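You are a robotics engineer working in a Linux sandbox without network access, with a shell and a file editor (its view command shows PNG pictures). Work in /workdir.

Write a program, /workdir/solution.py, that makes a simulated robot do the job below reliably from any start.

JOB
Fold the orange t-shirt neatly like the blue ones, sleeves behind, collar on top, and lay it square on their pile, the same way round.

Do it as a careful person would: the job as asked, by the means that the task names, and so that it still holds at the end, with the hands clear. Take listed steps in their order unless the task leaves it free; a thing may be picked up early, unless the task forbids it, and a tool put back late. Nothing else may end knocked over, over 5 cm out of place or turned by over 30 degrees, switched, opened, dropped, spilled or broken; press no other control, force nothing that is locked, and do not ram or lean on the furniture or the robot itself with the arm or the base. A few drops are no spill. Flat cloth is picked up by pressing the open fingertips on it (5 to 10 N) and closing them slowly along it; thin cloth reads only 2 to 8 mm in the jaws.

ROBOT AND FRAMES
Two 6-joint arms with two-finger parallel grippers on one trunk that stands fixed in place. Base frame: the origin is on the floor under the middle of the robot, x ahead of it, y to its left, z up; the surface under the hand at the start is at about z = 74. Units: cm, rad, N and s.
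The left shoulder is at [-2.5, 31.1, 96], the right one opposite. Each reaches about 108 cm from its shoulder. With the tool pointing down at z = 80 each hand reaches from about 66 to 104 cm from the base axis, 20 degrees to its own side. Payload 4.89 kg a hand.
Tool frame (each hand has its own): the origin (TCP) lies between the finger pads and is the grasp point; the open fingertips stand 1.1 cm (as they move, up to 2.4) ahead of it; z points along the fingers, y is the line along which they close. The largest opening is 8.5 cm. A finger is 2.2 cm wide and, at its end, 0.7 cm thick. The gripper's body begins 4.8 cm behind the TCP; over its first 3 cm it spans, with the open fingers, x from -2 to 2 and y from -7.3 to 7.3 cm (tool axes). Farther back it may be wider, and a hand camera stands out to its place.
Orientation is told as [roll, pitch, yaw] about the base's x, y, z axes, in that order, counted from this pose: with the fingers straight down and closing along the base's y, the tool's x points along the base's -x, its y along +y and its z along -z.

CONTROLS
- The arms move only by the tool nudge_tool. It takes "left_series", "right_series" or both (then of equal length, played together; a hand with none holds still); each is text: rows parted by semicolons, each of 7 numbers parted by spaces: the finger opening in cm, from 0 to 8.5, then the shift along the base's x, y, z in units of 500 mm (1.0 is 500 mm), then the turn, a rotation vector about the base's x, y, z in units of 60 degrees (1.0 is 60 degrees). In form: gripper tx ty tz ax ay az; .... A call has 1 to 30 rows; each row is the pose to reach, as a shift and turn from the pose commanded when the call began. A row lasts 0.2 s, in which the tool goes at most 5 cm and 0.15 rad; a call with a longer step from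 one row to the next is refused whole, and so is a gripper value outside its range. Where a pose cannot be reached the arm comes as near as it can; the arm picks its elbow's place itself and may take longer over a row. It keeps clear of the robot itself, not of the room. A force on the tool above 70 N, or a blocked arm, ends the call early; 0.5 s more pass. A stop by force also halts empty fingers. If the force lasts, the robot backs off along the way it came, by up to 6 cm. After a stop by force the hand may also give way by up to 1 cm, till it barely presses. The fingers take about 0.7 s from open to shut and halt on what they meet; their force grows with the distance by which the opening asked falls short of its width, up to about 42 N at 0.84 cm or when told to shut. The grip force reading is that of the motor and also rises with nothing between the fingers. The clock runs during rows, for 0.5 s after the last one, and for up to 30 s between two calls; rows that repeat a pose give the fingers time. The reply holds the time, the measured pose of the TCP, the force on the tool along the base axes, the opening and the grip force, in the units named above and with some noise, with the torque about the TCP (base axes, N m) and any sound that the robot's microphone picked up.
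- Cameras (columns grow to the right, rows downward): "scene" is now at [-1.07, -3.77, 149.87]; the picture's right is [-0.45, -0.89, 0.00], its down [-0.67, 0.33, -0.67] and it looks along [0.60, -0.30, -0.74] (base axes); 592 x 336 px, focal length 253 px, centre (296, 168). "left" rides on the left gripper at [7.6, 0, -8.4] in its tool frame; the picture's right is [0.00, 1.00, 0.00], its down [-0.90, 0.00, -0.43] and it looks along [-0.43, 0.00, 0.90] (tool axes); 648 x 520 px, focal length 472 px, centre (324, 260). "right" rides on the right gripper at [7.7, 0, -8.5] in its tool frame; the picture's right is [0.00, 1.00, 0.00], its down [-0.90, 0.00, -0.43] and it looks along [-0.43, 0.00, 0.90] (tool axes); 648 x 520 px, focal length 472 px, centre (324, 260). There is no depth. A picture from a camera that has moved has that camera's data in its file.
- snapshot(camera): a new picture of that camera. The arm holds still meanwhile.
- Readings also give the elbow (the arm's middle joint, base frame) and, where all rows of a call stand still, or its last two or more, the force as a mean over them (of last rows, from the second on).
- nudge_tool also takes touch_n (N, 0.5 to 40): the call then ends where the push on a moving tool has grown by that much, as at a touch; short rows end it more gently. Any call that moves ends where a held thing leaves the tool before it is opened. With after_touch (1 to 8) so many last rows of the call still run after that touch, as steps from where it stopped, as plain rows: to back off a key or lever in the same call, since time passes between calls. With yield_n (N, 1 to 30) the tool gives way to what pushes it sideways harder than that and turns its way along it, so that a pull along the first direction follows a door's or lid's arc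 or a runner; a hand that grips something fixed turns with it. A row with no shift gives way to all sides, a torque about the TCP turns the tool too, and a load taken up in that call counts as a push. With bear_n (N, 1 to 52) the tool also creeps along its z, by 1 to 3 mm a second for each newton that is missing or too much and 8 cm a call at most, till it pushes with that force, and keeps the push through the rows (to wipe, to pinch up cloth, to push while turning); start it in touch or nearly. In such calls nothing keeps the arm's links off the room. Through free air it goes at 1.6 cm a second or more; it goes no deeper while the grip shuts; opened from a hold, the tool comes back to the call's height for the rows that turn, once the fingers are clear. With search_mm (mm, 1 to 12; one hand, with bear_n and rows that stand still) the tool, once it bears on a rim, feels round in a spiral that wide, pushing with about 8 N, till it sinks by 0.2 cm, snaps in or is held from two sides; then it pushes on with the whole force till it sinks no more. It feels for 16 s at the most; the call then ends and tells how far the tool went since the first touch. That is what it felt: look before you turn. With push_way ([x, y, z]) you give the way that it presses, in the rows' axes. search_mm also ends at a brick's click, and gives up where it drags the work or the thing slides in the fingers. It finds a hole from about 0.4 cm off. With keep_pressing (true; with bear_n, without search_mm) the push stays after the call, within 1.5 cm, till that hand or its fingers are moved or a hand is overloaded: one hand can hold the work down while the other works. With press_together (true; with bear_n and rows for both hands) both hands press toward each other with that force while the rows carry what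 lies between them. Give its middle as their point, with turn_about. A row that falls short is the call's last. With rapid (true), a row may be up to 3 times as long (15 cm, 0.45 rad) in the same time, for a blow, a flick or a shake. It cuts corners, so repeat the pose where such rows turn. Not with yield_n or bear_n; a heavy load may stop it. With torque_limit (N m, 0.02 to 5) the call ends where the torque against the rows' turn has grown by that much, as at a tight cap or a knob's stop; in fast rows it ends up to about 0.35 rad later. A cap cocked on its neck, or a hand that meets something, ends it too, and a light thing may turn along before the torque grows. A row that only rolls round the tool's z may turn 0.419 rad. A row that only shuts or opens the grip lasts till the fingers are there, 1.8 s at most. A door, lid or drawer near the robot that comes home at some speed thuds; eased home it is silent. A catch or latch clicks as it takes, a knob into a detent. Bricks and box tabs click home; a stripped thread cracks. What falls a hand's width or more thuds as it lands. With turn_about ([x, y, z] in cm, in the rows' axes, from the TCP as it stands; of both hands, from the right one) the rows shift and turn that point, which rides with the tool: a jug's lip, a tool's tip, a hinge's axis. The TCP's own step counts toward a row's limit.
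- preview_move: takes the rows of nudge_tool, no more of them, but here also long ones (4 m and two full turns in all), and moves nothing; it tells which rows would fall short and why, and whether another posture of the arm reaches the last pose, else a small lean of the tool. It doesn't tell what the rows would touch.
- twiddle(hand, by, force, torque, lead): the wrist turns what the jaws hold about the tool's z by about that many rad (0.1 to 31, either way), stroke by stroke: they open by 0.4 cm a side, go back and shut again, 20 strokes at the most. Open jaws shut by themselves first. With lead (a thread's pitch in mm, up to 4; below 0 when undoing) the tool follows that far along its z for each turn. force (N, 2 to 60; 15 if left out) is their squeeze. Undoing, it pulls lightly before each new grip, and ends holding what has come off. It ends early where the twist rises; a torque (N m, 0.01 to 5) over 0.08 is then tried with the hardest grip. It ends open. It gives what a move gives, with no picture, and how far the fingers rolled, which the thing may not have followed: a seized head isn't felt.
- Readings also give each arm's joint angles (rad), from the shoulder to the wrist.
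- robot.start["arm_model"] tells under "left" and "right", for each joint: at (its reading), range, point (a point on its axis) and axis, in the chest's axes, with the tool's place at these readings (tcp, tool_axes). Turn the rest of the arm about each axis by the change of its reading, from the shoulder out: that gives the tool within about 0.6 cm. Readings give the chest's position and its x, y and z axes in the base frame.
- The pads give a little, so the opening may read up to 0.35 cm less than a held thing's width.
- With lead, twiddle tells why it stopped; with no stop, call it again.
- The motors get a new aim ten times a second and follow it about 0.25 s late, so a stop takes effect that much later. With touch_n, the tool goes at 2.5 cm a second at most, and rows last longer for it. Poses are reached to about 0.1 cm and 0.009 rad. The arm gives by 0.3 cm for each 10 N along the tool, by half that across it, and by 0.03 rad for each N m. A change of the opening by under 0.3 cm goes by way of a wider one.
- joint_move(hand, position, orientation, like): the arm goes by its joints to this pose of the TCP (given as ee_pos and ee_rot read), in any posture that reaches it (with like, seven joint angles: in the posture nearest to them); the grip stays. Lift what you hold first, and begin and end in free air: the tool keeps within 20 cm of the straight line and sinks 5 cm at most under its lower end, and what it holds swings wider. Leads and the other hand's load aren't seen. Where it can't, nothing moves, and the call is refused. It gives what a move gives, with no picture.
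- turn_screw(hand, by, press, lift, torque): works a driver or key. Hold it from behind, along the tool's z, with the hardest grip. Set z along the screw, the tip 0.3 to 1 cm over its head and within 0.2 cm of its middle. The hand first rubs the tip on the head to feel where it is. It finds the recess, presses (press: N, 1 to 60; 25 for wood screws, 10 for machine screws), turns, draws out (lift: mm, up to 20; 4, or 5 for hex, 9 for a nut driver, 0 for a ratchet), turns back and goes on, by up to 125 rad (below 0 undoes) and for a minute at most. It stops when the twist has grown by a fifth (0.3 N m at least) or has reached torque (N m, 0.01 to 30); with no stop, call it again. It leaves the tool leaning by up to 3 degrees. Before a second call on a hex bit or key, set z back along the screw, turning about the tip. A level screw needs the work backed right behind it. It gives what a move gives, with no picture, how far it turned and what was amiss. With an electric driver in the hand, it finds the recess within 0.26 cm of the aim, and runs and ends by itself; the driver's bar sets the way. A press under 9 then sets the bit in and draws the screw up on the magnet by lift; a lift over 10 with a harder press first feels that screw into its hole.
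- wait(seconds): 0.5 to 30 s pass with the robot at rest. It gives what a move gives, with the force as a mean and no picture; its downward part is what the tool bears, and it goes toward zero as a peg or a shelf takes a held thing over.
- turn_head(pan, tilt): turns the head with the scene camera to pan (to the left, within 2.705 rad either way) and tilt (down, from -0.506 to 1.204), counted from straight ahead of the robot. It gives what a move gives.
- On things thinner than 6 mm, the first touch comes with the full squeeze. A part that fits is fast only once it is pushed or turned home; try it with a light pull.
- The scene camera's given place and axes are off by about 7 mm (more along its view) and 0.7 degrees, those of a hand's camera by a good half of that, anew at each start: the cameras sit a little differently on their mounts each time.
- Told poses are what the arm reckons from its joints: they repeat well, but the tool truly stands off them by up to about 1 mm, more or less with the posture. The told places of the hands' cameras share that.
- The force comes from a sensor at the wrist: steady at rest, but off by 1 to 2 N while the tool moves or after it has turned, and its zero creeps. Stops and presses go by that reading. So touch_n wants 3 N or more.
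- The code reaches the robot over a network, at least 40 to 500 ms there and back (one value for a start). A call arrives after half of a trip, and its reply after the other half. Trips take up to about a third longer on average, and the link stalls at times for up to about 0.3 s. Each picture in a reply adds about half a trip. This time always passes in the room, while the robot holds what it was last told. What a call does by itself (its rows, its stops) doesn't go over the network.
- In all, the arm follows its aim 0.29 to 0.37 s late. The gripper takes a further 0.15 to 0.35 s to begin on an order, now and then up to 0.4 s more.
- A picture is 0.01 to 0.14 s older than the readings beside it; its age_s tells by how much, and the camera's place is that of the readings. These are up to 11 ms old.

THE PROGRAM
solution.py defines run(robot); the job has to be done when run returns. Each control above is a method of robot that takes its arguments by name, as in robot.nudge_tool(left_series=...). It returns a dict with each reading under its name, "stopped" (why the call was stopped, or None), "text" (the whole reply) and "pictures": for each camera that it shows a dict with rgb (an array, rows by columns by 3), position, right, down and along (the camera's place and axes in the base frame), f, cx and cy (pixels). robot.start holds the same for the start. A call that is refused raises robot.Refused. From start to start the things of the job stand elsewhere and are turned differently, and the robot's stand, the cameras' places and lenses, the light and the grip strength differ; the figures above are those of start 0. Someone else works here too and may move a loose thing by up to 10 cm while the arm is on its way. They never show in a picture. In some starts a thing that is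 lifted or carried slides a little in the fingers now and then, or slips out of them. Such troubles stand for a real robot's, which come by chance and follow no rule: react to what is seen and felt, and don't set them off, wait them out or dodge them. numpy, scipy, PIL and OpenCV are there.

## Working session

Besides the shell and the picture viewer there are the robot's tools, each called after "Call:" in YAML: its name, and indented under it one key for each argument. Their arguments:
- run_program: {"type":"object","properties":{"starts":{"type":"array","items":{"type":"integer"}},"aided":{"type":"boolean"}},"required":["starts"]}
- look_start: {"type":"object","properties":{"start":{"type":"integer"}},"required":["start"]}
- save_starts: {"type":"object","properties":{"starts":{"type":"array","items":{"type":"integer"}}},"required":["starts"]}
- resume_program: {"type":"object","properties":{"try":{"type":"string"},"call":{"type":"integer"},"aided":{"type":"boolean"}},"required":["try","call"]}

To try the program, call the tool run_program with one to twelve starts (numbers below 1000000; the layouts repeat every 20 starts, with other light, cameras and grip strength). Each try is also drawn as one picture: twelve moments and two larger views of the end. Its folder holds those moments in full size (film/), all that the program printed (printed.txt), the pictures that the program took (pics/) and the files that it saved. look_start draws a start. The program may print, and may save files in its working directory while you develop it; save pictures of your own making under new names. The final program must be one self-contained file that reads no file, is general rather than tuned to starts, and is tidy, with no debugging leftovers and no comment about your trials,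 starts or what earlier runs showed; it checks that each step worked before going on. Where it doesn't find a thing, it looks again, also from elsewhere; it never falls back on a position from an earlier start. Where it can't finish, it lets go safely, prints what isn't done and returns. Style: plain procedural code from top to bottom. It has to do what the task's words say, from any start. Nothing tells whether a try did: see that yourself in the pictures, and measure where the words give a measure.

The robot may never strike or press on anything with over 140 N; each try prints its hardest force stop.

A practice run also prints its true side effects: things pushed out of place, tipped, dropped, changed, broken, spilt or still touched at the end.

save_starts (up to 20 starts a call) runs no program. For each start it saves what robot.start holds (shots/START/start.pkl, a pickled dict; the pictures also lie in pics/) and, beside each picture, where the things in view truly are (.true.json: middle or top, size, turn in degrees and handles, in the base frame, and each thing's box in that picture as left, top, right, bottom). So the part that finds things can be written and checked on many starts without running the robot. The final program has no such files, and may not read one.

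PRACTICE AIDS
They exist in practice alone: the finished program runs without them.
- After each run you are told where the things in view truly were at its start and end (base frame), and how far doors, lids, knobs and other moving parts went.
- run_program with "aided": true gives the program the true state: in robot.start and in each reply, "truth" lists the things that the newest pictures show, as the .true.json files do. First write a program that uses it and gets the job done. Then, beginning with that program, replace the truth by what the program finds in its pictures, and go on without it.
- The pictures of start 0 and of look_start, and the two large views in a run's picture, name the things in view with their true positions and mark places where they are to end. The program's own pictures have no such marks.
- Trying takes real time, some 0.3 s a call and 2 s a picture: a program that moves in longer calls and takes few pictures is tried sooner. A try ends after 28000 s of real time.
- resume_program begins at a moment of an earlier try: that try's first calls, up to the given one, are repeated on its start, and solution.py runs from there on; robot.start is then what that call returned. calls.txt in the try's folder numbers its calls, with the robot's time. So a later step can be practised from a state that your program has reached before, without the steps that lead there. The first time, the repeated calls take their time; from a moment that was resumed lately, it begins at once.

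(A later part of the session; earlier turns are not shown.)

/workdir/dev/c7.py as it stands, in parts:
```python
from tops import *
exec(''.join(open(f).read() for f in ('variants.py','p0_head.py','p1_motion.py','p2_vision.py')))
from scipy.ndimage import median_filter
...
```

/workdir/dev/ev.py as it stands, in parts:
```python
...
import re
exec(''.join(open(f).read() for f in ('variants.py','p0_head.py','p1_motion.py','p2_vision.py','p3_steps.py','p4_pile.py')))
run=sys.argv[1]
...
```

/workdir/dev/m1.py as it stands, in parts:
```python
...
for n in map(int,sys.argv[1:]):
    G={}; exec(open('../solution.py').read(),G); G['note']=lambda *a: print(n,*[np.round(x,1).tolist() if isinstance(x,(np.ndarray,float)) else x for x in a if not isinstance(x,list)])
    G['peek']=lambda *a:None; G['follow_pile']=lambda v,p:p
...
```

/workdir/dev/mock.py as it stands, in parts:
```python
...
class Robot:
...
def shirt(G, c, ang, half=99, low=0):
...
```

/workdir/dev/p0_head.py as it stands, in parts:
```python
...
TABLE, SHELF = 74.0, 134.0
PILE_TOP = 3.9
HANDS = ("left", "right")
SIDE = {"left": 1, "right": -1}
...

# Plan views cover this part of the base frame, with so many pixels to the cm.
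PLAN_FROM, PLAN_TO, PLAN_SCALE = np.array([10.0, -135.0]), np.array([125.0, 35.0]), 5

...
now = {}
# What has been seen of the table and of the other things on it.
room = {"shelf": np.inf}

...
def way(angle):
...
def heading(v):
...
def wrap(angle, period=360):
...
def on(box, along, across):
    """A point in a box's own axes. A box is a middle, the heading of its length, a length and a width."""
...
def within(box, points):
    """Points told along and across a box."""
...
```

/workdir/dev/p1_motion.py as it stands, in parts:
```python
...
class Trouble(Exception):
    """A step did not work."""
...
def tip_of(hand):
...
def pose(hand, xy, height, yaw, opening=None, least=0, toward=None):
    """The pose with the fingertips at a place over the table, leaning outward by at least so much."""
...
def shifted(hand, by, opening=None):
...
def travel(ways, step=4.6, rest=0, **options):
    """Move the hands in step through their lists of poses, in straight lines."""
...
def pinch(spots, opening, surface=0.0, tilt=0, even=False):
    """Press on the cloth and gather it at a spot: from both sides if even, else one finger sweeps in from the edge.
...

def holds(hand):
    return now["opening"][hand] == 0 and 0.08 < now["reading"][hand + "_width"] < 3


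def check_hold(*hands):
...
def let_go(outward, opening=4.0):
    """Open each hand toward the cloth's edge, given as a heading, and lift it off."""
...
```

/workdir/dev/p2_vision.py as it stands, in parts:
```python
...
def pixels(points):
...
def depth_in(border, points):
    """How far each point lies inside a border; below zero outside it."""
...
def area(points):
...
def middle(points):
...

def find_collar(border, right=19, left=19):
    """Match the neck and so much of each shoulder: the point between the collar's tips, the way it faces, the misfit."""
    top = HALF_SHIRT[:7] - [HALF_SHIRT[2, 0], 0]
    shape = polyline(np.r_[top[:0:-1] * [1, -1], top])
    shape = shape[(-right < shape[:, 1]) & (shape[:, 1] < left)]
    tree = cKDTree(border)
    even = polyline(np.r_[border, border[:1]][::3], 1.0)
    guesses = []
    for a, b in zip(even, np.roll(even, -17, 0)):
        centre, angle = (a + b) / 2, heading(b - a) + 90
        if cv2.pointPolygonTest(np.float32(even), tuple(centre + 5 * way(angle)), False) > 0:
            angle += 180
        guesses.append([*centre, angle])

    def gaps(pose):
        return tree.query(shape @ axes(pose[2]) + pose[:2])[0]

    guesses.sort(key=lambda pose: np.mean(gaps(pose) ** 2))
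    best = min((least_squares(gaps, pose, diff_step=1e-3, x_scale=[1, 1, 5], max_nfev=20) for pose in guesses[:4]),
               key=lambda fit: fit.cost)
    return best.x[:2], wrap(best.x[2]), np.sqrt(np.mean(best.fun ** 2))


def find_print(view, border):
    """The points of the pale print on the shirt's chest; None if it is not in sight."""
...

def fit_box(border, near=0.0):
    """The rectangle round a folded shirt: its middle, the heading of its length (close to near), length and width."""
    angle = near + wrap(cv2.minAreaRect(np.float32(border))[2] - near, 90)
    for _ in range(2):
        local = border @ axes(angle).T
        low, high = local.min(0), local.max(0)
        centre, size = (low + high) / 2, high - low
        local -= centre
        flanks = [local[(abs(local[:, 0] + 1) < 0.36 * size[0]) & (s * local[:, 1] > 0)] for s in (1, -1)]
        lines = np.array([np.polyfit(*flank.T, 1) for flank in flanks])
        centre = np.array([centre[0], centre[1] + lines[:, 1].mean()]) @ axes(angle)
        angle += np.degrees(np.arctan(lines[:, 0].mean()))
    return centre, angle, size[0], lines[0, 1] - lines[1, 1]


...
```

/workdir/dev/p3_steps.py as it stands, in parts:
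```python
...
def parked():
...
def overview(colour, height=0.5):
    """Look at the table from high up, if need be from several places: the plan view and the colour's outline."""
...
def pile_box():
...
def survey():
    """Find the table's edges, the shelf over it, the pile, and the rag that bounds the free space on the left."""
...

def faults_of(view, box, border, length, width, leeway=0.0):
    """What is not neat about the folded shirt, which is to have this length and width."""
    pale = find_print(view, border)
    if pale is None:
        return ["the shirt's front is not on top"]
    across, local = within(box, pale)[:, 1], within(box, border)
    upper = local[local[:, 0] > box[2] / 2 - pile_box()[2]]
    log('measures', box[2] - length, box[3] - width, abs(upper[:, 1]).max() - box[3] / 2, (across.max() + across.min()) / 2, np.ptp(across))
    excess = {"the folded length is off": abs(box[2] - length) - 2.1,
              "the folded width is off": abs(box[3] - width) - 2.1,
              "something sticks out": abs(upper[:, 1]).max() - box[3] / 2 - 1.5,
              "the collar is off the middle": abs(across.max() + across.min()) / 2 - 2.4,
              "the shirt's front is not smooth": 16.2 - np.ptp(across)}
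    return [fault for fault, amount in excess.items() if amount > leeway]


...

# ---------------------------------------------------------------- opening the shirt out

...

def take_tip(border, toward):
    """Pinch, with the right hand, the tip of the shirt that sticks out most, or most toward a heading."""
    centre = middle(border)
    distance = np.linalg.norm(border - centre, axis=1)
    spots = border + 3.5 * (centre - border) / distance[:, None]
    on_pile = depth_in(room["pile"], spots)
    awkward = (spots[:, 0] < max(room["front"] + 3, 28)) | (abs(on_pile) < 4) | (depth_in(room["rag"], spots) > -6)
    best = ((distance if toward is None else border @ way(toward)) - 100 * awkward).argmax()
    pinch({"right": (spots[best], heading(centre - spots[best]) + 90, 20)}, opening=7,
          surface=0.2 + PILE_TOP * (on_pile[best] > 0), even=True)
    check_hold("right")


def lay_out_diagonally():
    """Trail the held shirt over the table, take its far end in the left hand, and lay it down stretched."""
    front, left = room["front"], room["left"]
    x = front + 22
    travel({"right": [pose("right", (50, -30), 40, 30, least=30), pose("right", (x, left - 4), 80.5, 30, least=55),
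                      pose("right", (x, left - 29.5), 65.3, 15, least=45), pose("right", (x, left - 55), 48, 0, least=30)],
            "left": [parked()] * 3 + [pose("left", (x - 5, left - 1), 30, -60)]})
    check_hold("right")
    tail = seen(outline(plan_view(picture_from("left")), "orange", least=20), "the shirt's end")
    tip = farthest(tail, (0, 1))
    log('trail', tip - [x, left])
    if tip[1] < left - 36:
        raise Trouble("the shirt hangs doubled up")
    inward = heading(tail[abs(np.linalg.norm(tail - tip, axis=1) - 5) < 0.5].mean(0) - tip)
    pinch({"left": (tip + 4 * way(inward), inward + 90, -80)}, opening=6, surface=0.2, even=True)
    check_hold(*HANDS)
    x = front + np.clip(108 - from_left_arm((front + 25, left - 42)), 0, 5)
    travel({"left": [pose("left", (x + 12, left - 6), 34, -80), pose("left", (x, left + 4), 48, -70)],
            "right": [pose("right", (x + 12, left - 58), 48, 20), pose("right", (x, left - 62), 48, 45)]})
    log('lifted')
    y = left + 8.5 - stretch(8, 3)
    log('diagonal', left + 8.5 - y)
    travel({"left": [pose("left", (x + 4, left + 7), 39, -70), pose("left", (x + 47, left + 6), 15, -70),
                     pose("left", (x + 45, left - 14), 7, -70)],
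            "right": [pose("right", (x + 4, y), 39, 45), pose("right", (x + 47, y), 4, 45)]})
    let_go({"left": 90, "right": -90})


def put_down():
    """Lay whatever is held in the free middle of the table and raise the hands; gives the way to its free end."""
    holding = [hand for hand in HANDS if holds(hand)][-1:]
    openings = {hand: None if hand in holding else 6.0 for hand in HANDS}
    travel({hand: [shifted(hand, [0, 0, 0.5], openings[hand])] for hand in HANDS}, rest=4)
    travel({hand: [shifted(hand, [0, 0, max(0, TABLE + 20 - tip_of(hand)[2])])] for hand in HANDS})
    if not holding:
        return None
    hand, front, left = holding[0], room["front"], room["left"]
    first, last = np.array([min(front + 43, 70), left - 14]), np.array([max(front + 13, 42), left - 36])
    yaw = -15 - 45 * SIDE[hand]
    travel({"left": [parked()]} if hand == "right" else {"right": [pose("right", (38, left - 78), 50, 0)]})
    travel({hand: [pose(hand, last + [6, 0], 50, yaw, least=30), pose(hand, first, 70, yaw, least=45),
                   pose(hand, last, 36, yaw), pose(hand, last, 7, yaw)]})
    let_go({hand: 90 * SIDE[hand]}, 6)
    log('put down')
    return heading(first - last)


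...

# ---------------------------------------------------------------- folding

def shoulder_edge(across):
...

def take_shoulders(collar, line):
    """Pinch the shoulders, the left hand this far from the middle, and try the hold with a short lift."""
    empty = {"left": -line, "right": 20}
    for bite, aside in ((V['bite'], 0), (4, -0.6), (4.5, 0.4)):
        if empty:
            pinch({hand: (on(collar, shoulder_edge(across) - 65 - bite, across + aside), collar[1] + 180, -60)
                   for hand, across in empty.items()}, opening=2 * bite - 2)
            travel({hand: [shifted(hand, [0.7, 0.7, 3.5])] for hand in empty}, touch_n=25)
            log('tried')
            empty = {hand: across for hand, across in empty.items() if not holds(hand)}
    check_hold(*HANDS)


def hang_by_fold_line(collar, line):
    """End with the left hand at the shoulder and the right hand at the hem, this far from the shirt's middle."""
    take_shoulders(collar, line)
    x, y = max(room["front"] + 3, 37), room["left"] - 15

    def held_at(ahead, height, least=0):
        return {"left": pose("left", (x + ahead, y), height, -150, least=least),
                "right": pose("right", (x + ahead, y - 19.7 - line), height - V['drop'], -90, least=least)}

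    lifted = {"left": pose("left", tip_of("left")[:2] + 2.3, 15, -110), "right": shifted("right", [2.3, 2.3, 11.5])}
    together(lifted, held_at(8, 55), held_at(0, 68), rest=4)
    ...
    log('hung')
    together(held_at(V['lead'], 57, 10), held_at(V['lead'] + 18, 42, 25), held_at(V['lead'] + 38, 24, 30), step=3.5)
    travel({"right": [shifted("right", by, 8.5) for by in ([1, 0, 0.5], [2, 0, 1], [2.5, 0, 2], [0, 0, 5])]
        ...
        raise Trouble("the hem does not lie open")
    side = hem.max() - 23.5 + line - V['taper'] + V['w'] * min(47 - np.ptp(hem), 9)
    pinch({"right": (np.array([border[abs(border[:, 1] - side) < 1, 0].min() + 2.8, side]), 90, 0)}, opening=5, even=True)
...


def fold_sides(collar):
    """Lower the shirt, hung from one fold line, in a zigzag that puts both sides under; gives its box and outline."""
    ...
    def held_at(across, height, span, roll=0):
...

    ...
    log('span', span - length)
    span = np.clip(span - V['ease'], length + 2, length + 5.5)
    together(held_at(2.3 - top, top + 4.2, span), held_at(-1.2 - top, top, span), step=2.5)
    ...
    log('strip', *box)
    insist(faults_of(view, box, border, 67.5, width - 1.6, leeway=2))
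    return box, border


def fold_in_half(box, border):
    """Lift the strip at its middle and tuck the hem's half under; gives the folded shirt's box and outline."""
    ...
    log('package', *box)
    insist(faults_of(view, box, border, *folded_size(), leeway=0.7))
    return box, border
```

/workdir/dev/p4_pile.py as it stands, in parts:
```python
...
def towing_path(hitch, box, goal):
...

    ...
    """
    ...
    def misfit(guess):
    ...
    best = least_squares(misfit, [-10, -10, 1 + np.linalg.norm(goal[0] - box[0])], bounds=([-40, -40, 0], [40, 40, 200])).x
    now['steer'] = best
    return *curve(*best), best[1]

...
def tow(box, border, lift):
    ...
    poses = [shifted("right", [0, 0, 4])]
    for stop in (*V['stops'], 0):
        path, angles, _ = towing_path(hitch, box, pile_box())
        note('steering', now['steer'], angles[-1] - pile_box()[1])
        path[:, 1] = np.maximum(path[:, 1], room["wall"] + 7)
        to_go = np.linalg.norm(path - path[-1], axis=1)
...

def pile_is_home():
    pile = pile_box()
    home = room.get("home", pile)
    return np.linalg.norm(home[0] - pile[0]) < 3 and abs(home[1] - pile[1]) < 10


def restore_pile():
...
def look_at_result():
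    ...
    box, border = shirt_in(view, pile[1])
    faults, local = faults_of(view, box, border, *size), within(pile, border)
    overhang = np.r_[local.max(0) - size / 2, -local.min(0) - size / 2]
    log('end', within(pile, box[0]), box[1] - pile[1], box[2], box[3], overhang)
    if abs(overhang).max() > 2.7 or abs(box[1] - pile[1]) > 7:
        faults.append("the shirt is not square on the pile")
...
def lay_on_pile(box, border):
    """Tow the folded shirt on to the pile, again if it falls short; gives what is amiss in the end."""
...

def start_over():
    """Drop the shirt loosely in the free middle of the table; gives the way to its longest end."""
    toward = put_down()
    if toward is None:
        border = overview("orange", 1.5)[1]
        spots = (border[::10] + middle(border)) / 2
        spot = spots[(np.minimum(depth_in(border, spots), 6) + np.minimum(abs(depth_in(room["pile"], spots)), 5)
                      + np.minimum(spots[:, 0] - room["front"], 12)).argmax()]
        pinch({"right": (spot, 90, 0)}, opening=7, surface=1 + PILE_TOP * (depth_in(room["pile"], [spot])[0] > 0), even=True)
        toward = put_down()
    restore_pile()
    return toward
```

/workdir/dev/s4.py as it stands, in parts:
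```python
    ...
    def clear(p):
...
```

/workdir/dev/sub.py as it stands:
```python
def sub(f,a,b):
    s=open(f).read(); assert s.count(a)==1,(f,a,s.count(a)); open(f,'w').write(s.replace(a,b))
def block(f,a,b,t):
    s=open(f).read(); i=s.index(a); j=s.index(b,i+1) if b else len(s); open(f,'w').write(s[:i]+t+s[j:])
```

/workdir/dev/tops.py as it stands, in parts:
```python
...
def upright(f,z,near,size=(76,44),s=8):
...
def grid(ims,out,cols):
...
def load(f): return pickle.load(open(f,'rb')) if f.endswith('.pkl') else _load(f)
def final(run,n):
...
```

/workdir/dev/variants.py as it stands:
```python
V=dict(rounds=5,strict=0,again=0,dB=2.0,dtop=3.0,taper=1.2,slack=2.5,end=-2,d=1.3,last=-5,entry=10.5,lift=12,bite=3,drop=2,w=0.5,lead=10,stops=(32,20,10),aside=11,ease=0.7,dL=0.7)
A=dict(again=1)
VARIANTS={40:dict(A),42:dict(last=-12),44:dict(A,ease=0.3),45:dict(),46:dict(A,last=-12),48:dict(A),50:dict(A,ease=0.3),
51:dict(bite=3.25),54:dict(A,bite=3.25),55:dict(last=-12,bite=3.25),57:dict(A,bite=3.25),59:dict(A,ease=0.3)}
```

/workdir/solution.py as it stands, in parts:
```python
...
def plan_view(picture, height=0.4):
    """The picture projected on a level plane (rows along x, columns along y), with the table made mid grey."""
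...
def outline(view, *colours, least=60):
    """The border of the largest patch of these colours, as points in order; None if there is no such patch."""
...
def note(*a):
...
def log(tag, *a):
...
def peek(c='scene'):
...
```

```bash
cd /workdir/dev; python3 - <<'E'
from sub import *
import re
# vision
sub('p2_vision.py','''def find_collar(border, right=19, left=19):
    """Match the neck and so much of each shoulder: the point between the collar's tips, the way it faces, the misfit."""''','''def find_collar(border):
    """Match the shape of neck and shoulders: the point between the collar's tips, the way it faces, the misfit."""''')
sub('p2_vision.py','shape[(-right < shape[:, 1]) & (shape[:, 1] < left)]','shape[abs(shape[:, 1]) < 19]')
sub('p2_vision.py','''def fit_box(''','''def faces_up(view, border, collar):
    """Whether the print shows, or the dark seam of the neckline, which hangs lower in front."""
    arcs = np.array([[on(collar, across ** 2 / 14 - low, across) for across in np.linspace(-3, 3, 31)]
                     for low in np.arange(4.4, 12, 0.2)])
    shade = np.log(view[..., 0][tuple(pixels(arcs).T)].mean(0) + 1)
    return find_print(view, border) is not None or (np.minimum(shade[:-6], shade[6:]) - shade[3:-3]).max() > 0.024


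def fit_box(''')
sub('p1_motion.py','''def holds(hand):
    return now["opening"][hand] == 0 and 0.08 < now["reading"][hand + "_width"] < 3''','''def holds(hand, least=0.08):
    return now["opening"][hand] == 0 and least < now["reading"][hand + "_width"] < 3''')
f='p3_steps.py'
block(f,'def faults_of(','# ---------------------------------------------------------------- opening','''def faults_of(view, box, border, length, width, leeway):
    """What is not neat, by more than the leeway, about the folded shirt, which is to have this length and width."""
    pale = find_print(view, border)
    if pale is None:
        return ["the shirt's front is not on top"]
    across, local = within(box, pale)[:, 1], within(box, border)
    upper = local[local[:, 0] > box[2] / 2 - pile_box()[2]]
    log('measures', box[2] - length, box[3] - width, abs(upper[:, 1]).max() - box[3] / 2, (across.max() + across.min()) / 2, np.ptp(across))
    excess = {"the folded length is off": abs(box[2] - length) - NEAT,
              "the folded width is off": abs(box[3] - width) - NEAT,
              "something sticks out": abs(upper[:, 1]).max() - box[3] / 2 - STICKING_OUT,
              "the collar is off the middle": abs(across.max() + across.min()) / 2 - NEAT,
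              "the shirt's front is not smooth": 0.9 * PRINT_WIDTH - np.ptp(across)}
    return [fault for fault, amount in excess.items() if amount > leeway]


def insist(faults):
    """Give this attempt up over any fault, unless it is the last one."""
    note('faults', faults)
    if faults and not now["last attempt"]:
        raise Trouble(", ".join(faults))


''')
sub('p0_head.py','''
# Plan views''','''PRINT_WIDTH = 18.0

# How far a neat fold may be off the pile's size and edges, and how far anything may stick out of it.
NEAT, STICKING_OUT = 2.5, 1.5

# Plan views''')
block(f,'def take_tip(','def lay_out_diagonally','''def take_tip(border, toward, beside):
    """Pinch the shirt with the right hand, so far beside the tip that sticks out most, or most toward a heading."""
    centre = middle(border)
    distance = np.linalg.norm(border - centre, axis=1)
    spots = border + 3.5 * (centre - border) / distance[:, None]
    on_pile = depth_in(room["pile"], spots)
    awkward = (spots[:, 0] < max(room["front"] + 3, 28)) | (abs(on_pile) < 4) | (depth_in(room["rag"], spots) > -6)
    score = (distance if toward is None else border @ way(toward)) - 100 * awkward
    best = max((score.argmax() + np.array([1, -1]) * beside * PLAN_SCALE) % len(border), key=score.item)
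    pinch({"right": (spots[best], heading(centre - spots[best]) + 90, 20)}, opening=7,
          surface=0.2 + PILE_TOP * (on_pile[best] > 0), even=True)
    check_hold("right")


''')
block(f,'def put_down(','# ---------------------------------------------------------------- folding','''def raise_hands():
    """Lift the hands clear, only one of them still holding cloth; gives that hand, if any."""
    holding = "right" if holds("right") else "left" if holds("left") else None
    travel({hand: [shifted(hand, [0, 0, 0.5], None if hand == holding else 6.0)] for hand in HANDS}, rest=4)
    travel({hand: [shifted(hand, [0, 0, max(0, TABLE + 20 - tip_of(hand)[2])])] for hand in HANDS})
    return holding


def put_down():
    """Lay whatever is held in the free middle of the table and raise the hands; gives the way to its free end."""
    hand = raise_hands()
    if hand is None:
        return None
    front, left = room["front"], room["left"]
    first, last = np.array([min(front + 43, 70), left - 14]), np.array([max(front + 16, 42), left - 36])
    yaw = -15 - 45 * SIDE[hand]
    travel({"left": [parked()]} if hand == "right" else {"right": [pose("right", (38, left - 78), 50, 0)]})
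    travel({hand: [pose(hand, last + [3, 0], 50, yaw, least=30), pose(hand, first, 70, yaw, least=45),
                   pose(hand, last, 36, yaw), pose(hand, last, 7, yaw)]})
    let_go({hand: 90 * SIDE[hand]}, 6)
    log('put down')
    return heading(first - last)


def open_out(toward):
    """Lay the shirt face down with its neck and shoulders flat; gives the collar's place and the way it faces.

    Laid out diagonally, it has a free sleeve nearest to the robot. Taking it by that shoulder turns it over.
    """
    beside = 0
    for rounds_left in range(V['rounds'], -1, -1):
        if not holds("right"):
            view, border = overview("orange")
            *collar, misfit = find_collar(border)
            log('collar', *collar, misfit * 10, area(border), misfit < 0.5 and faces_up(view, border, collar))
            if misfit < 0.5 and abs(wrap(collar[1] + 145)) < 25 and not faces_up(view, border, collar):
                return collar
        if not rounds_left:
            raise Trouble("the shirt does not open out")
        try:
            if not holds("right"):
                take_tip(border, toward, beside)
            lay_out_diagonally()
            toward, beside = 180, V['beside']
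        except Trouble as trouble:
            print("Opening the shirt again:", trouble)
            log('trouble', trouble); peek()
            toward, beside = put_down(), 0


''')
block(f,'def take_shoulders(','def hang_by_fold_line','''def take_shoulders(collar, line):
    """Pinch the shoulders, the left hand this far from the middle; again, deeper, where a hold is thin or slips."""
    empty = {"left": -line, "right": 20}
    for bite, aside, least in ((V['bite'], 0, 0.18), (4, -0.6, 0.16), (4.5, 0.4, 0.08)):
        if empty:
            pinch({hand: (on(collar, shoulder_edge(across) - 65 - bite, across + aside), collar[1] + 180, -60)
                   for hand, across in empty.items()}, opening=2 * bite - 2)
            travel({hand: [shifted(hand, [0.7, 0.7, 3.5], None if holds(hand, least) else 4.0)] for hand in empty},
                   touch_n=25)
            log('tried')
            empty = {hand: across for hand, across in empty.items() if not holds(hand)}
    check_hold(*HANDS)


''')
sub(f,"length + 2, length + 5.5)","length + 4.3, length + 5.7)")
sub(f,"leeway=2))","leeway=2.5))")
sub(f,"leeway=0.7))","leeway=0.8))")
f='p4_pile.py'
sub(f,"    now['steer'] = best\n","")
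sub(f,"        note('steering', now['steer'], angles[-1] - pile_box()[1])\n","")
sub(f,"faults_of(view, box, border, *size)","faults_of(view, box, border, *size, leeway=0.5)")
sub(f,"abs(overhang).max() > 2.7","abs(overhang).max() > NEAT + 0.5")
block(f,'def start_over(',None,'''def start_over():
    """Make ready to open the shirt out anew, dropping it loosely if it is folded; gives the way to its free end."""
    if holds("right") and pile_is_home():
        raise_hands()
        travel({"left": [parked()]})
        return None
    toward = put_down()
    if toward is None:
        view, border = overview("orange", 1.5)
        if find_print(view, border) is not None or not pile_is_home():
            spots = (border[::10] + middle(border)) / 2
            on_pile = depth_in(room["pile"], spots)
            best = (np.minimum(depth_in(border, spots), 6) + np.minimum(abs(on_pile), 5)
                    + np.minimum(spots[:, 0] - room["front"], 12)).argmax()
            pinch({"right": (spots[best], 90, 0)}, opening=7, surface=1 + PILE_TOP * (on_pile[best] > 0), even=True)
            toward = put_down()
    restore_pile()
    return toward


def attempt():
    """Go through the whole job once; gives what is amiss in the end."""
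    toward = None
    if "pile" in room:
        toward = start_over()
    else:
        survey()
    collar = open_out(toward)
    box, border = fold_sides(collar)
    box, border = fold_in_half(box, border)
    return lay_on_pile(box, border)


def run(robot):
    start = robot.start
    now.update(robot=robot, reading=start, opening={hand: 8.5 for hand in HANDS},
               base={hand: np.add(start["chest position"], start["arm_model"][hand]["point"][0]) for hand in HANDS})
    room.clear()
    room["shelf"] = np.inf
    note(choose_variant())
    for attempts_left in range(3, -1, -1):
        now["last attempt"] = not attempts_left or now["reading"]["clock"] > 600
        try:
            faults = attempt()
        except (Trouble, robot.Refused) as trouble:
            faults = [f"the shirt is not folded on the pile ({trouble})"]
            log('trouble', trouble); peek()
        if not faults:
            print("The shirt lies folded on the pile.")
            return
        if now["last attempt"]:
            break
        print("Starting over:", ", ".join(faults))
    for tidy_up in (put_down, restore_pile, raise_hands):
        try:
            tidy_up()
        except (Trouble, robot.Refused) as trouble:
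            print("Could not tidy up:", trouble)
    print("Not done:", ", ".join(faults))
''')
sub(f,'''def pile_is_home():
    pile = pile_box()
    home = room.get("home", pile)
    return''','''def pile_is_home():
    if "home" not in room:
        return True
    home, pile = room["home"], pile_box()
    return''')
sub('p0_head.py','room = {"shelf": np.inf}','room = {}')
open('variants.py','w').write('''V=dict(rounds=6,beside=9,dB=2.0,dtop=2.3,taper=1.2,slack=2.5,end=-2,d=1.3,last=-5,entry=10.5,lift=12,bite=3.3,drop=2,w=0.5,lead=10,stops=(32,20,10),aside=8,ease=0.5,dL=0.9)
VARIANTS={}
''')
# settle constants
exec(open('variants.py').read())
sub('p3_steps.py',"held_at(V['lead'], 57, 10), held_at(V['lead'] + 18, 42, 25), held_at(V['lead'] + 38, 24, 30)","held_at(10, 57, 10), held_at(28, 42, 25), held_at(48, 24, 30)")
sub('p4_pile.py',"(*V['stops'], 0)","(32, 20, 10, 0)")
for f in ('p3_steps.py','p4_pile.py'):
    s=open(f).read().replace("V['taper']","TAPER")
    for k in ('slack','end','d','last','entry','lift','drop','w'): s=s.replace("V['%s']"%k,repr(V[k]))
    open(f,'w').write(s)
sub('p0_head.py','''# Plan views''','''# The long strip is made narrower by this much a side at the hem, which then stays hidden under the top half.
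TAPER = 1.2

# Plan views''')
open('variants.py','w').write('''V=dict(rounds=6,beside=9,dB=2.0,dtop=2.3,bite=3.3,aside=8,ease=0.5,dL=0.9)
VARIANTS={}
''')
E
cat > final.py <<'E'
import re,sys
exec(open('variants.py').read())
t=''.join(open(f).read().strip('\n')+'\n\n\n' for f in ('p0_head.py','p1_motion.py','p2_vision.py','p3_steps.py','p4_pile.py')).rstrip()+'\n'
t=''.join(l for l in t.splitlines(True) if not re.match(r'\s*(log|note|peek)\(',l))
t=re.sub(r"V\['(\w+)'\]",lambda m:repr(V[m[1]]),t)
compile(t,'s','exec'); open('../solution.py','w').write(t); print(len(t.splitlines()),'lines; longest',max(map(len,t.splitlines())))
E
python3 final.py
cat > m2.py <<'E'
from mock import *
import os,glob
for n in map(int,sys.argv[1:]):
    G={}; exec(open('../solution.py').read(),G); G['note']=lambda *a:None
    G['peek']=lambda *a:None; G['follow_pile']=lambda v,p:p
    fo=G['faults_of']; G['faults_of']=lambda *a,**k: fo(*a,**k) and []
    calls=[]
    G['find_print']=lambda v,b: b if calls else None
    r=max((sorted(glob.glob('../runs/%s_start%d/pics/*right.png'%k)) for k in (('010',n%20),('012',n%20),('013',n%20+20),('015',n%20+40))),key=lambda p:min(len(p),3))
    pics=[r[1],r[2],r[1],'../runs/005_start1/pics/008_left.png',shirt(G,(58,-48),130),'../runs/005_start1/pics/008_left.png',shirt(G,(58,-48),-140),shirt(G,(105,-30),2)]
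    sp=G['strip_place']
    def onp(x,y,t):
        return lambda: (lambda g: shirt(G,G['on']((G['on'](g,x,y),g[1]+t),18,0),g[1]+t,14,29))(G['pile_box']())
    def place():
        calls.append(1)
        c,a=sp(); pics.extend([shirt(G,c,a,13.5),shirt(G,c-3*G['way'](a),a+2,14,28.5),r[2],r[2],onp(19,27,14),onp(14,16,3),onp(8,7,0),onp(0,0,0),onp(0,0,0),onp(0,0,0),onp(0,0,0),onp(0,0,0),onp(0,0,0)]); return c,a
    G['strip_place']=place
    print(n,end=' '); G['run'](Robot(n,pics,G))
E
python3 m2.py 0 1 2 3 7 9 16
```

```text
977 lines; longest 126
0 The shirt lies folded on the pile.
1 The shirt lies folded on the pile.
2 The shirt lies folded on the pile.
3 The shirt lies folded on the pile.
7 The shirt lies folded on the pile.
9 The shirt lies folded on the pile.
16 The shirt lies folded on the pile.
```

Call:
run_program:
  starts: [100,101,102,103,104,105,106,107,108,109,110,111]

```text
start 100: the program ran to its end; ended at 211 s after 79 calls; force stops 0; side effects: none; picture: runs/022_start100/film.png
truly, at the start (base frame, cm): orange t-shirt middle [54.3, -30.1, 78.4], its own corners (two of the hem, then the upper outer ends) [[44.9, -29.7, 74.4], [55.6, -28.4, 74.2], [44.6, -41.8, 75.2], [48.3, -23.3, 74.1]], the middle of its top edge [64.9, -34.8, 74.4], 12% lying open; green rag middle [67.7, 2.6, 76.1], its own corners [[68.2, 8.7, 74.2], [59.5, 5.1, 74.2], [75.1, 4.7, 76.4], [77.9, 3.9, 74.1]], 24% lying open
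truly, at the end (base frame, cm): orange t-shirt middle [50.6, -89.3, 79.1], its own corners (two of the hem, then the upper outer ends) [[65.2, -75.9, 78.9], [63.1, -90.2, 79.4], [57.0, -84.3, 78.4], [55.0, -90.6, 79.2]], the middle of its top edge [68.3, -86.1, 78.1], 29% lying open; rusty roadside barrier middle [65.5, 31.3, 75.2], turned -86.0 degrees; folded blue t-shirt middle [51.6, -89.9, 76.9], turned -82.0 degrees
The shirt lies folded on the pile.

start 101: the program ran to its end; ended at 210 s after 79 calls; force stops 0; side effects: none; picture: runs/022_start101/film.png
truly, at the start (base frame, cm): orange t-shirt middle [49.5, -25.3, 78.4], its own corners (two of the hem, then the upper outer ends) [[40.5, -22.5, 74.4], [51.2, -23.9, 74.2], [37.2, -34.1, 75.2], [45.4, -17.1, 74.1]], the middle of its top edge [58.5, -32.5, 74.4], 12% lying open; folded blue t-shirt middle [51.0, -82.7, 76.9], turned -86.0 degrees; folded blue t-shirt middle [52.6, -81.7, 74.9], turned -88.0 degrees; green rag middle [67.7, 7.6, 76.1], its own corners [[68.1, 13.7, 74.2], [59.5, 10.1, 74.2], [75.1, 9.7, 76.4], [77.9, 8.9, 74.1]], 24% lying open
truly, at the end (base frame, cm): orange t-shirt middle [48.7, -82.7, 79.1], its own corners (two of the hem, then the upper outer ends) [[61.7, -78.5, 78.6], [61.4, -88.3, 78.9], [55.2, -79.5, 78.8], [56.4, -88.7, 79.2]], the middle of its top edge [67.5, -80.9, 78.1], 29% lying open; folded blue t-shirt middle [51.2, -82.5, 76.9], turned -85.0 degrees; rusty roadside barrier middle [65.5, 36.3, 75.2], turned -86.0 degrees
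The shirt lies folded on the pile.

start 102: the program ran to its end; ended at 209 s after 79 calls; force stops 0; side effects: none; picture: runs/022_start102/film.png
truly, at the start (base frame, cm): orange t-shirt middle [59.8, -34.7, 78.4], its own corners (two of the hem, then the upper outer ends) [[50.4, -35.8, 74.5], [60.9, -32.8, 74.2], [52.1, -47.8, 75.2], [52.8, -28.9, 74.1]], the middle of its top edge [71.0, -37.7, 74.4], 12% lying open; green rag middle [72.7, 2.6, 76.1], its own corners [[73.2, 8.7, 74.2], [64.5, 5.1, 74.2], [80.1, 4.7, 76.4], [82.9, 3.9, 74.1]], 24% lying open; folded blue t-shirt middle [58.2, -85.6, 76.9], turned -94.0 degrees; folded blue t-shirt middle [59.8, -85.8, 74.9], turned -96.0 degrees
truly, at the end (base frame, cm): orange t-shirt middle [55.3, -84.9, 79.2], its own corners (two of the hem, then the upper outer ends) [[69.9, -83.3, 78.8], [68.3, -92.4, 79.0], [64.0, -85.5, 78.5], [61.1, -91.9, 79.2]], the middle of its top edge [73.4, -86.0, 78.1], 27% lying open; folded blue t-shirt middle [57.5, -85.1, 76.9], turned -95.0 degrees
The shirt lies folded on the pile.

start 103: the program ran to its end; ended at 212 s after 79 calls; force stops 0; side effects: none; picture: runs/022_start103/film.png
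truly, at the start (base frame, cm): orange t-shirt middle [52.2, -22.6, 78.4], its own corners (two of the hem, then the upper outer ends) [[42.8, -21.7, 74.4], [53.6, -20.9, 74.2], [42.0, -33.8, 75.2], [46.5, -15.5, 74.1]], the middle of its top edge [62.5, -27.8, 74.4], 12% lying open; green rag middle [62.7, 7.6, 76.1], its own corners [[63.1, 13.7, 74.2], [54.5, 10.1, 74.2], [70.1, 9.7, 76.4], [72.9, 8.9, 74.1]], 24% lying open
truly, at the end (base frame, cm): orange t-shirt middle [45.9, -83.1, 79.1], its own corners (two of the hem, then the upper outer ends) [[58.4, -82.6, 79.0], [58.4, -91.1, 79.0], [52.1, -84.3, 79.1], [52.8, -89.4, 79.0]], the middle of its top edge [64.2, -84.7, 78.1], 28% lying open; rusty roadside barrier middle [60.5, 36.3, 75.2], turned -86.0 degrees; green rag middle [62.7, 7.6, 76.1], its own corners [[63.1, 13.7, 74.2], [54.5, 10.1, 74.2], [71.1, 9.2, 76.5], [72.9, 9.0, 74.1]], 24% lying open; folded blue t-shirt middle [47.9, -83.0, 76.9], turned -94.0 degrees
The shirt lies folded on the pile.

start 104: the program ran to its end; ended at 220 s after 79 calls; force stops 0; side effects: none; picture: runs/022_start104/film.png
truly, at the start (base frame, cm): orange t-shirt middle [47.0, -30.1, 78.4], its own corners (two of the hem, then the upper outer ends) [[37.7, -31.8, 74.4], [47.9, -28.1, 74.2], [40.1, -43.7, 75.2], [39.6, -24.8, 74.1]], the middle of its top edge [58.3, -32.3, 74.4], 12% lying open; green rag middle [57.7, 7.6, 76.1], its own corners [[58.1, 13.7, 74.2], [49.5, 10.1, 74.2], [65.1, 9.7, 76.4], [67.9, 8.9, 74.1]], 24% lying open; folded blue t-shirt middle [42.6, -80.8, 76.9], turned -79.0 degrees; folded blue t-shirt middle [43.9, -79.4, 74.9], turned -81.0 degrees
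truly, at the end (base frame, cm): orange t-shirt middle [40.3, -81.3, 79.2], its own corners (two of the hem, then the upper outer ends) [[52.3, -77.5, 78.3], [52.9, -87.4, 78.8], [47.9, -81.0, 79.1], [49.7, -85.3, 78.9]], the middle of its top edge [59.7, -76.3, 78.3], 29% lying open; rusty roadside barrier middle [55.5, 36.3, 75.2], turned -86.0 degrees; green rag middle [57.7, 7.6, 76.1], its own corners [[58.1, 13.7, 74.2], [49.5, 10.1, 74.2], [65.1, 9.7, 76.4], [67.9, 8.9, 74.1]], 24% lying open; folded blue t-shirt middle [42.5, -80.8, 76.9], turned -79.0 degrees
The shirt lies folded on the pile.

start 105: the program ran to its end; ended at 199 s after 79 calls; force stops 0; side effects: none; picture: runs/022_start105/film.png
truly, at the start (base frame, cm): orange t-shirt middle [54.7, -27.7, 78.4], its own corners (two of the hem, then the upper outer ends) [[45.3, -27.3, 74.4], [56.0, -26.0, 74.2], [45.0, -39.4, 75.2], [48.7, -20.9, 74.1]], the middle of its top edge [65.3, -32.4, 74.4], 12% lying open; folded blue t-shirt middle [53.6, -69.4, 76.9], turned -100.0 degrees; folded blue t-shirt middle [55.1, -69.2, 74.9], turned -102.0 degrees; green rag middle [67.7, 12.6, 76.1], its own corners [[68.1, 18.7, 74.2], [59.5, 15.1, 74.2], [75.1, 14.7, 76.4], [77.9, 13.9, 74.1]], 24% lying open
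truly, at the end (base frame, cm): orange t-shirt middle [51.1, -67.9, 79.2], its own corners (two of the hem, then the upper outer ends) [[65.3, -64.7, 78.8], [63.5, -76.3, 79.2], [58.2, -67.0, 78.4], [56.3, -73.1, 80.1]], the middle of its top edge [68.9, -70.7, 78.1], 29% lying open; folded blue t-shirt middle [53.2, -68.5, 76.9], turned -99.0 degrees; green rag middle [68.6, 12.7, 76.0], its own corners [[67.5, 19.2, 74.2], [57.9, 15.2, 75.1], [77.1, 16.1, 76.0], [78.2, 15.0, 74.1]], 26% lying open
The shirt lies folded on the pile.

start 106: the program ran to its end; ended at 222 s after 79 calls; force stops 0; side effects: none; picture: runs/022_start106/film.png
truly, at the start (base frame, cm): orange t-shirt middle [57.8, -27.4, 78.4], its own corners (two of the hem, then the upper outer ends) [[48.5, -25.7, 74.4], [59.3, -25.8, 74.2], [46.6, -37.7, 75.2], [52.8, -19.8, 74.1]], the middle of its top edge [67.6, -33.4, 74.4], 12% lying open; green rag middle [72.7, 7.6, 76.1], its own corners [[73.1, 13.7, 74.2], [64.5, 10.1, 74.2], [80.1, 9.7, 76.4], [82.9, 8.9, 74.1]], 24% lying open
truly, at the end (base frame, cm): orange t-shirt middle [55.6, -79.9, 79.2], its own corners (two of the hem, then the upper outer ends) [[67.5, -80.2, 78.7], [67.0, -87.8, 79.0], [63.0, -82.6, 78.8], [60.6, -87.3, 79.2]], the middle of its top edge [73.7, -83.9, 78.1], 28% lying open; folded blue t-shirt middle [57.5, -80.6, 76.9], turned -102.0 degrees
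The shirt lies folded on the pile.

start 107: the program ran to its end; ended at 219 s after 79 calls; force stops 0; side effects: none; picture: runs/022_start107/film.png
truly, at the start (base frame, cm): orange t-shirt middle [60.4, -31.0, 78.4], its own corners (two of the hem, then the upper outer ends) [[51.1, -32.7, 74.4], [61.2, -29.0, 74.2], [53.6, -44.6, 75.2], [53.0, -25.7, 74.1]], the middle of its top edge [71.7, -33.2, 74.4], 12% lying open; green rag middle [67.7, 7.6, 76.1], its own corners [[68.1, 13.7, 74.2], [59.5, 10.1, 74.2], [75.1, 9.7, 76.4], [77.9, 8.9, 74.1]], 24% lying open; folded blue t-shirt middle [52.7, -82.2, 76.9], turned -99.0 degrees; folded blue t-shirt middle [54.3, -82.1, 74.9], turned -102.0 degrees
truly, at the end (base frame, cm): orange t-shirt middle [49.8, -81.5, 79.1], its own corners (two of the hem, then the upper outer ends) [[62.4, -80.4, 78.3], [60.4, -89.9, 78.8], [58.3, -82.9, 78.9], [56.1, -89.8, 79.3]], the middle of its top edge [69.2, -83.1, 78.1], 29% lying open; folded blue t-shirt middle [52.3, -82.0, 76.9], turned -99.0 degrees; rusty roadside barrier middle [65.5, 36.3, 75.2], turned -86.0 degrees
The shirt lies folded on the pile.

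start 108: the program ran to its end; ended at 203 s after 79 calls; force stops 0; side effects: none; picture: runs/022_start108/film.png
truly, at the start (base frame, cm): orange t-shirt middle [48.2, -32.2, 78.4], its own corners (two of the hem, then the upper outer ends) [[38.8, -33.2, 74.4], [49.2, -30.3, 74.2], [40.3, -45.2, 75.2], [41.2, -26.3, 74.1]], the middle of its top edge [59.3, -35.3, 74.4], 12% lying open; green rag middle [57.7, 7.6, 76.1], its own corners [[58.1, 13.7, 74.2], [49.5, 10.1, 74.2], [65.1, 9.7, 76.4], [67.9, 8.9, 74.1]], 24% lying open; folded blue t-shirt middle [41.5, -84.5, 76.9], turned -95.0 degrees; folded blue t-shirt middle [43.2, -84.8, 74.9], turned -98.0 degrees
truly, at the end (base frame, cm): orange t-shirt middle [38.5, -84.1, 79.2], its own corners (two of the hem, then the upper outer ends) [[49.7, -84.4, 78.5], [48.1, -90.3, 78.5], [45.8, -84.9, 79.4], [45.1, -90.3, 79.3]], the middle of its top edge [58.2, -86.2, 78.1], 29% lying open; rusty roadside barrier middle [55.5, 36.3, 75.2], turned -86.0 degrees; green rag middle [57.7, 7.6, 76.1], its own corners [[58.1, 13.7, 74.2], [49.5, 10.1, 74.2], [65.1, 9.7, 76.4], [67.9, 8.9, 74.1]], 24% lying open; folded blue t-shirt middle [40.7, -84.3, 76.9], turned -96.0 degrees
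The shirt lies folded on the pile.

start 109: the program ran to its end; ended at 226 s after 80 calls; force stops 0; side effects: none; picture: runs/022_start109/film.png
truly, at the start (base frame, cm): orange t-shirt middle [56.2, -40.0, 78.4], its own corners (two of the hem, then the upper outer ends) [[47.0, -38.2, 74.4], [57.8, -38.4, 74.2], [45.0, -50.2, 75.2], [51.3, -32.3, 74.1]], the middle of its top edge [66.0, -46.1, 74.4], 12% lying open; green rag middle [67.7, -7.4, 76.1], its own corners [[68.2, -1.3, 74.2], [59.5, -4.9, 74.2], [75.2, -5.3, 76.4], [77.9, -6.1, 74.1]], 24% lying open; rusty roadside barrier middle [65.5, 21.3, 75.2], turned -86.0 degrees; orange pigment tin middle [77.5, 24.3, 74.9], turned -100.0 degrees
truly, at the end (base frame, cm): orange t-shirt middle [50.2, -98.4, 79.1], its own corners (two of the hem, then the upper outer ends) [[64.2, -99.2, 78.9], [62.4, -105.9, 78.9], [56.5, -99.9, 78.4], [54.5, -105.8, 79.3]], the middle of its top edge [67.5, -104.2, 78.1], 29% lying open; rusty roadside barrier middle [65.5, 21.3, 75.2], turned -86.0 degrees; folded blue t-shirt middle [51.6, -99.0, 76.9], turned -106.0 degrees
The shirt lies folded on the pile.

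start 110: the program ran to its end; ended at 215 s after 79 calls; force stops 0; side effects: none; picture: runs/022_start110/film.png
truly, at the start (base frame, cm): orange t-shirt middle [53.4, -35.3, 78.4], its own corners (two of the hem, then the upper outer ends) [[44.0, -34.5, 74.5], [54.8, -33.6, 74.2], [43.3, -46.6, 75.2], [47.6, -28.2, 74.1]], the middle of its top edge [63.8, -40.4, 74.4], 12% lying open; green rag middle [62.7, 2.6, 76.1], its own corners [[63.2, 8.7, 74.2], [54.5, 5.1, 74.2], [70.1, 4.7, 76.4], [72.9, 3.9, 74.1]], 24% lying open
truly, at the end (base frame, cm): orange t-shirt middle [44.5, -78.2, 79.2], its own corners (two of the hem, then the upper outer ends) [[57.7, -68.8, 79.1], [57.4, -83.6, 79.3], [51.3, -78.1, 78.9], [49.9, -83.7, 79.2]], the middle of its top edge [61.9, -80.8, 78.1], 27% lying open; rusty roadside barrier middle [60.5, 31.3, 75.2], turned -86.0 degrees; folded blue t-shirt middle [46.2, -79.2, 76.9], turned -99.0 degrees
The shirt lies folded on the pile.

start 111: the program ran to its end; ended at 220 s after 79 calls; force stops 0; side effects: none; picture: runs/022_start111/film.png
truly, at the start (base frame, cm): orange t-shirt middle [53.6, -43.1, 78.4], its own corners (two of the hem, then the upper outer ends) [[44.1, -43.5, 74.4], [54.7, -41.2, 74.2], [45.0, -55.6, 75.2], [47.0, -36.8, 74.1]], the middle of its top edge [64.5, -46.8, 74.4], 12% lying open; green rag middle [62.7, -2.4, 76.1], its own corners [[63.2, 3.7, 74.2], [54.5, 0.1, 74.2], [70.2, -0.3, 76.4], [72.9, -1.1, 74.1]], 24% lying open; folded blue t-shirt middle [47.6, -89.9, 76.9], turned -83.0 degrees; folded blue t-shirt middle [49.0, -88.6, 74.9], turned -86.0 degrees
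truly, at the end (base frame, cm): orange t-shirt middle [44.7, -89.3, 79.2], its own corners (two of the hem, then the upper outer ends) [[56.6, -84.9, 79.2], [59.8, -93.1, 78.6], [52.4, -87.9, 79.2], [52.0, -92.3, 79.9]], the middle of its top edge [63.0, -88.5, 78.1], 28% lying open; rusty roadside barrier middle [60.5, 26.3, 75.2], turned -86.0 degrees; folded blue t-shirt middle [47.4, -89.6, 76.9], turned -83.0 degrees
The shirt lies folded on the pile.
```

```bash
cd /workdir/dev; cp ../solution.py final_022.py; ls ../runs/022_start100; cat > c8.py <<'E'
from tops import *
run=sys.argv[1]; N=sorted(d.split('start')[1] for d in glob.glob(f'../runs/{run}_start*'))
grid([upright(final(run,n),5.4,5,(46,38),9) for n in N],'/tmp/a.png',4)
E
python3 c8.py 022
cat > ev2.py <<'E'
"""usage: ev2.py RUN  'n px py yaw neckx necky; ...' """
from tops import *
exec(open('final_022.py').read().replace('def run(','def run_('))
run=sys.argv[1]; T=[]
for row in sys.argv[2].split(';'):
    n,px,py,yaw,nx,ny=map(float,row.split()); n=int(n)
    P=(np.array([px,py]),yaw+90); half=np.array([37.2,28.6])/2
    v=plan_view(load(final(run,n)),5.2); b=outline(v,'orange'); l=within(P,b); box=fit_box(b,P[1]); e=np.r_[l.max(0)-half,-l.min(0)-half]
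    lb=within(box,b); pa=within(box,find_print(v,b))[:,1]
    T.append(np.r_[e,box[2],box[3],np.ptp(lb[:,1]),box[1]-P[1],within(P,np.array([nx,ny])),within(box,np.array([nx,ny]))[1],(pa.max()+pa.min())/2,area(b)/box[2]/np.ptp(lb[:,1])*100])
    print(n,' '.join('%5.1f'%x for x in T[-1]))
print('      far  left  near right   len   wid  wmax  turn neckx necky  inbox print fill'); print('avg',' '.join('%5.1f'%x for x in np.mean(T,0))); print('sd ',' '.join('%5.1f'%x for x in np.std(T,0)))
E
python3 ev2.py 022 '100 51.6 -89.9 -82 68.3 -86.1;101 51.2 -82.5 -85 67.5 -80.9;102 57.5 -85.1 -95 73.4 -86;103 47.9 -83 -94 64.2 -84.7;104 42.5 -80.8 -79 59.7 -76.3;105 53.2 -68.5 -99 68.9 -70.7;106 57.5 -80.6 -102 73.7 -83.9;107 52.3 -82 -99 69.2 -83.1;108 40.7 -84.3 -96 58.2 -86.2;109 51.6 -99 -106 67.5 -104.2;110 46.2 -79.2 -99 61.9 -80.8;111 47.4 -89.6 -83 63 -88.5'
```

```text
calls.txt
film
film.png
pics
printed.txt
solution.py
100   0.1   2.1  -1.7  -0.3  35.6  29.6  30.5   0.2  17.1   1.4   0.2  -1.4  88.0
101  -1.3   0.4   1.4  -0.0  37.8  27.3  29.1   1.5  16.4   0.2  -0.4   0.2  86.3
102  -1.4  -0.1   0.5  -0.7  36.5  26.9  27.5   0.9  15.9   0.5  -0.0   0.4  89.5
103  -0.3   0.6   0.9   0.4  37.4  28.3  29.2  -1.6  16.4  -0.6   0.2   0.2  88.7
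104  -0.6   0.1   1.1   0.4  38.2  28.0  28.7   1.7  17.7   1.1   1.0   0.9  88.5
105  -2.0   1.7  -0.3  -0.4  35.6  28.4  29.3   3.4  15.9   0.3  -1.8  -0.7  89.2
106  -0.4   0.9   0.2  -0.2  36.9  27.9  29.3  -0.4  16.5   0.1   0.0   0.5  87.3
107  -0.5   0.2   1.0  -0.1  38.0  27.4  28.8   1.1  16.9   1.6   1.2   0.8  88.0
108  -0.0  -0.0   1.6   0.5  38.8  28.1  29.2   0.1  17.6  -0.1   0.2   0.4  86.9
109  -0.9   0.8  -0.9   0.1  36.1  28.4  28.9   2.3  16.7  -0.6  -1.6   0.0  88.2
110  -1.7   2.0  -0.5  -1.3  35.6  28.0  28.9   2.4  15.8   0.9  -1.3   0.0  89.0
111  -2.1   1.0   0.9  -0.3  36.9  27.8  29.0   3.6  15.6  -0.8  -2.8  -1.3  86.8
      far  left  near right   len   wid  wmax  turn neckx necky  inbox print fill
avg  -0.9   0.8   0.4  -0.1  36.9  28.0  29.0   1.2  16.5   0.3  -0.4   0.0  88.0
sd    0.7   0.7   1.0   0.5   1.0   0.7   0.6   1.5   0.7   0.8   1.1   0.7   1.0
```

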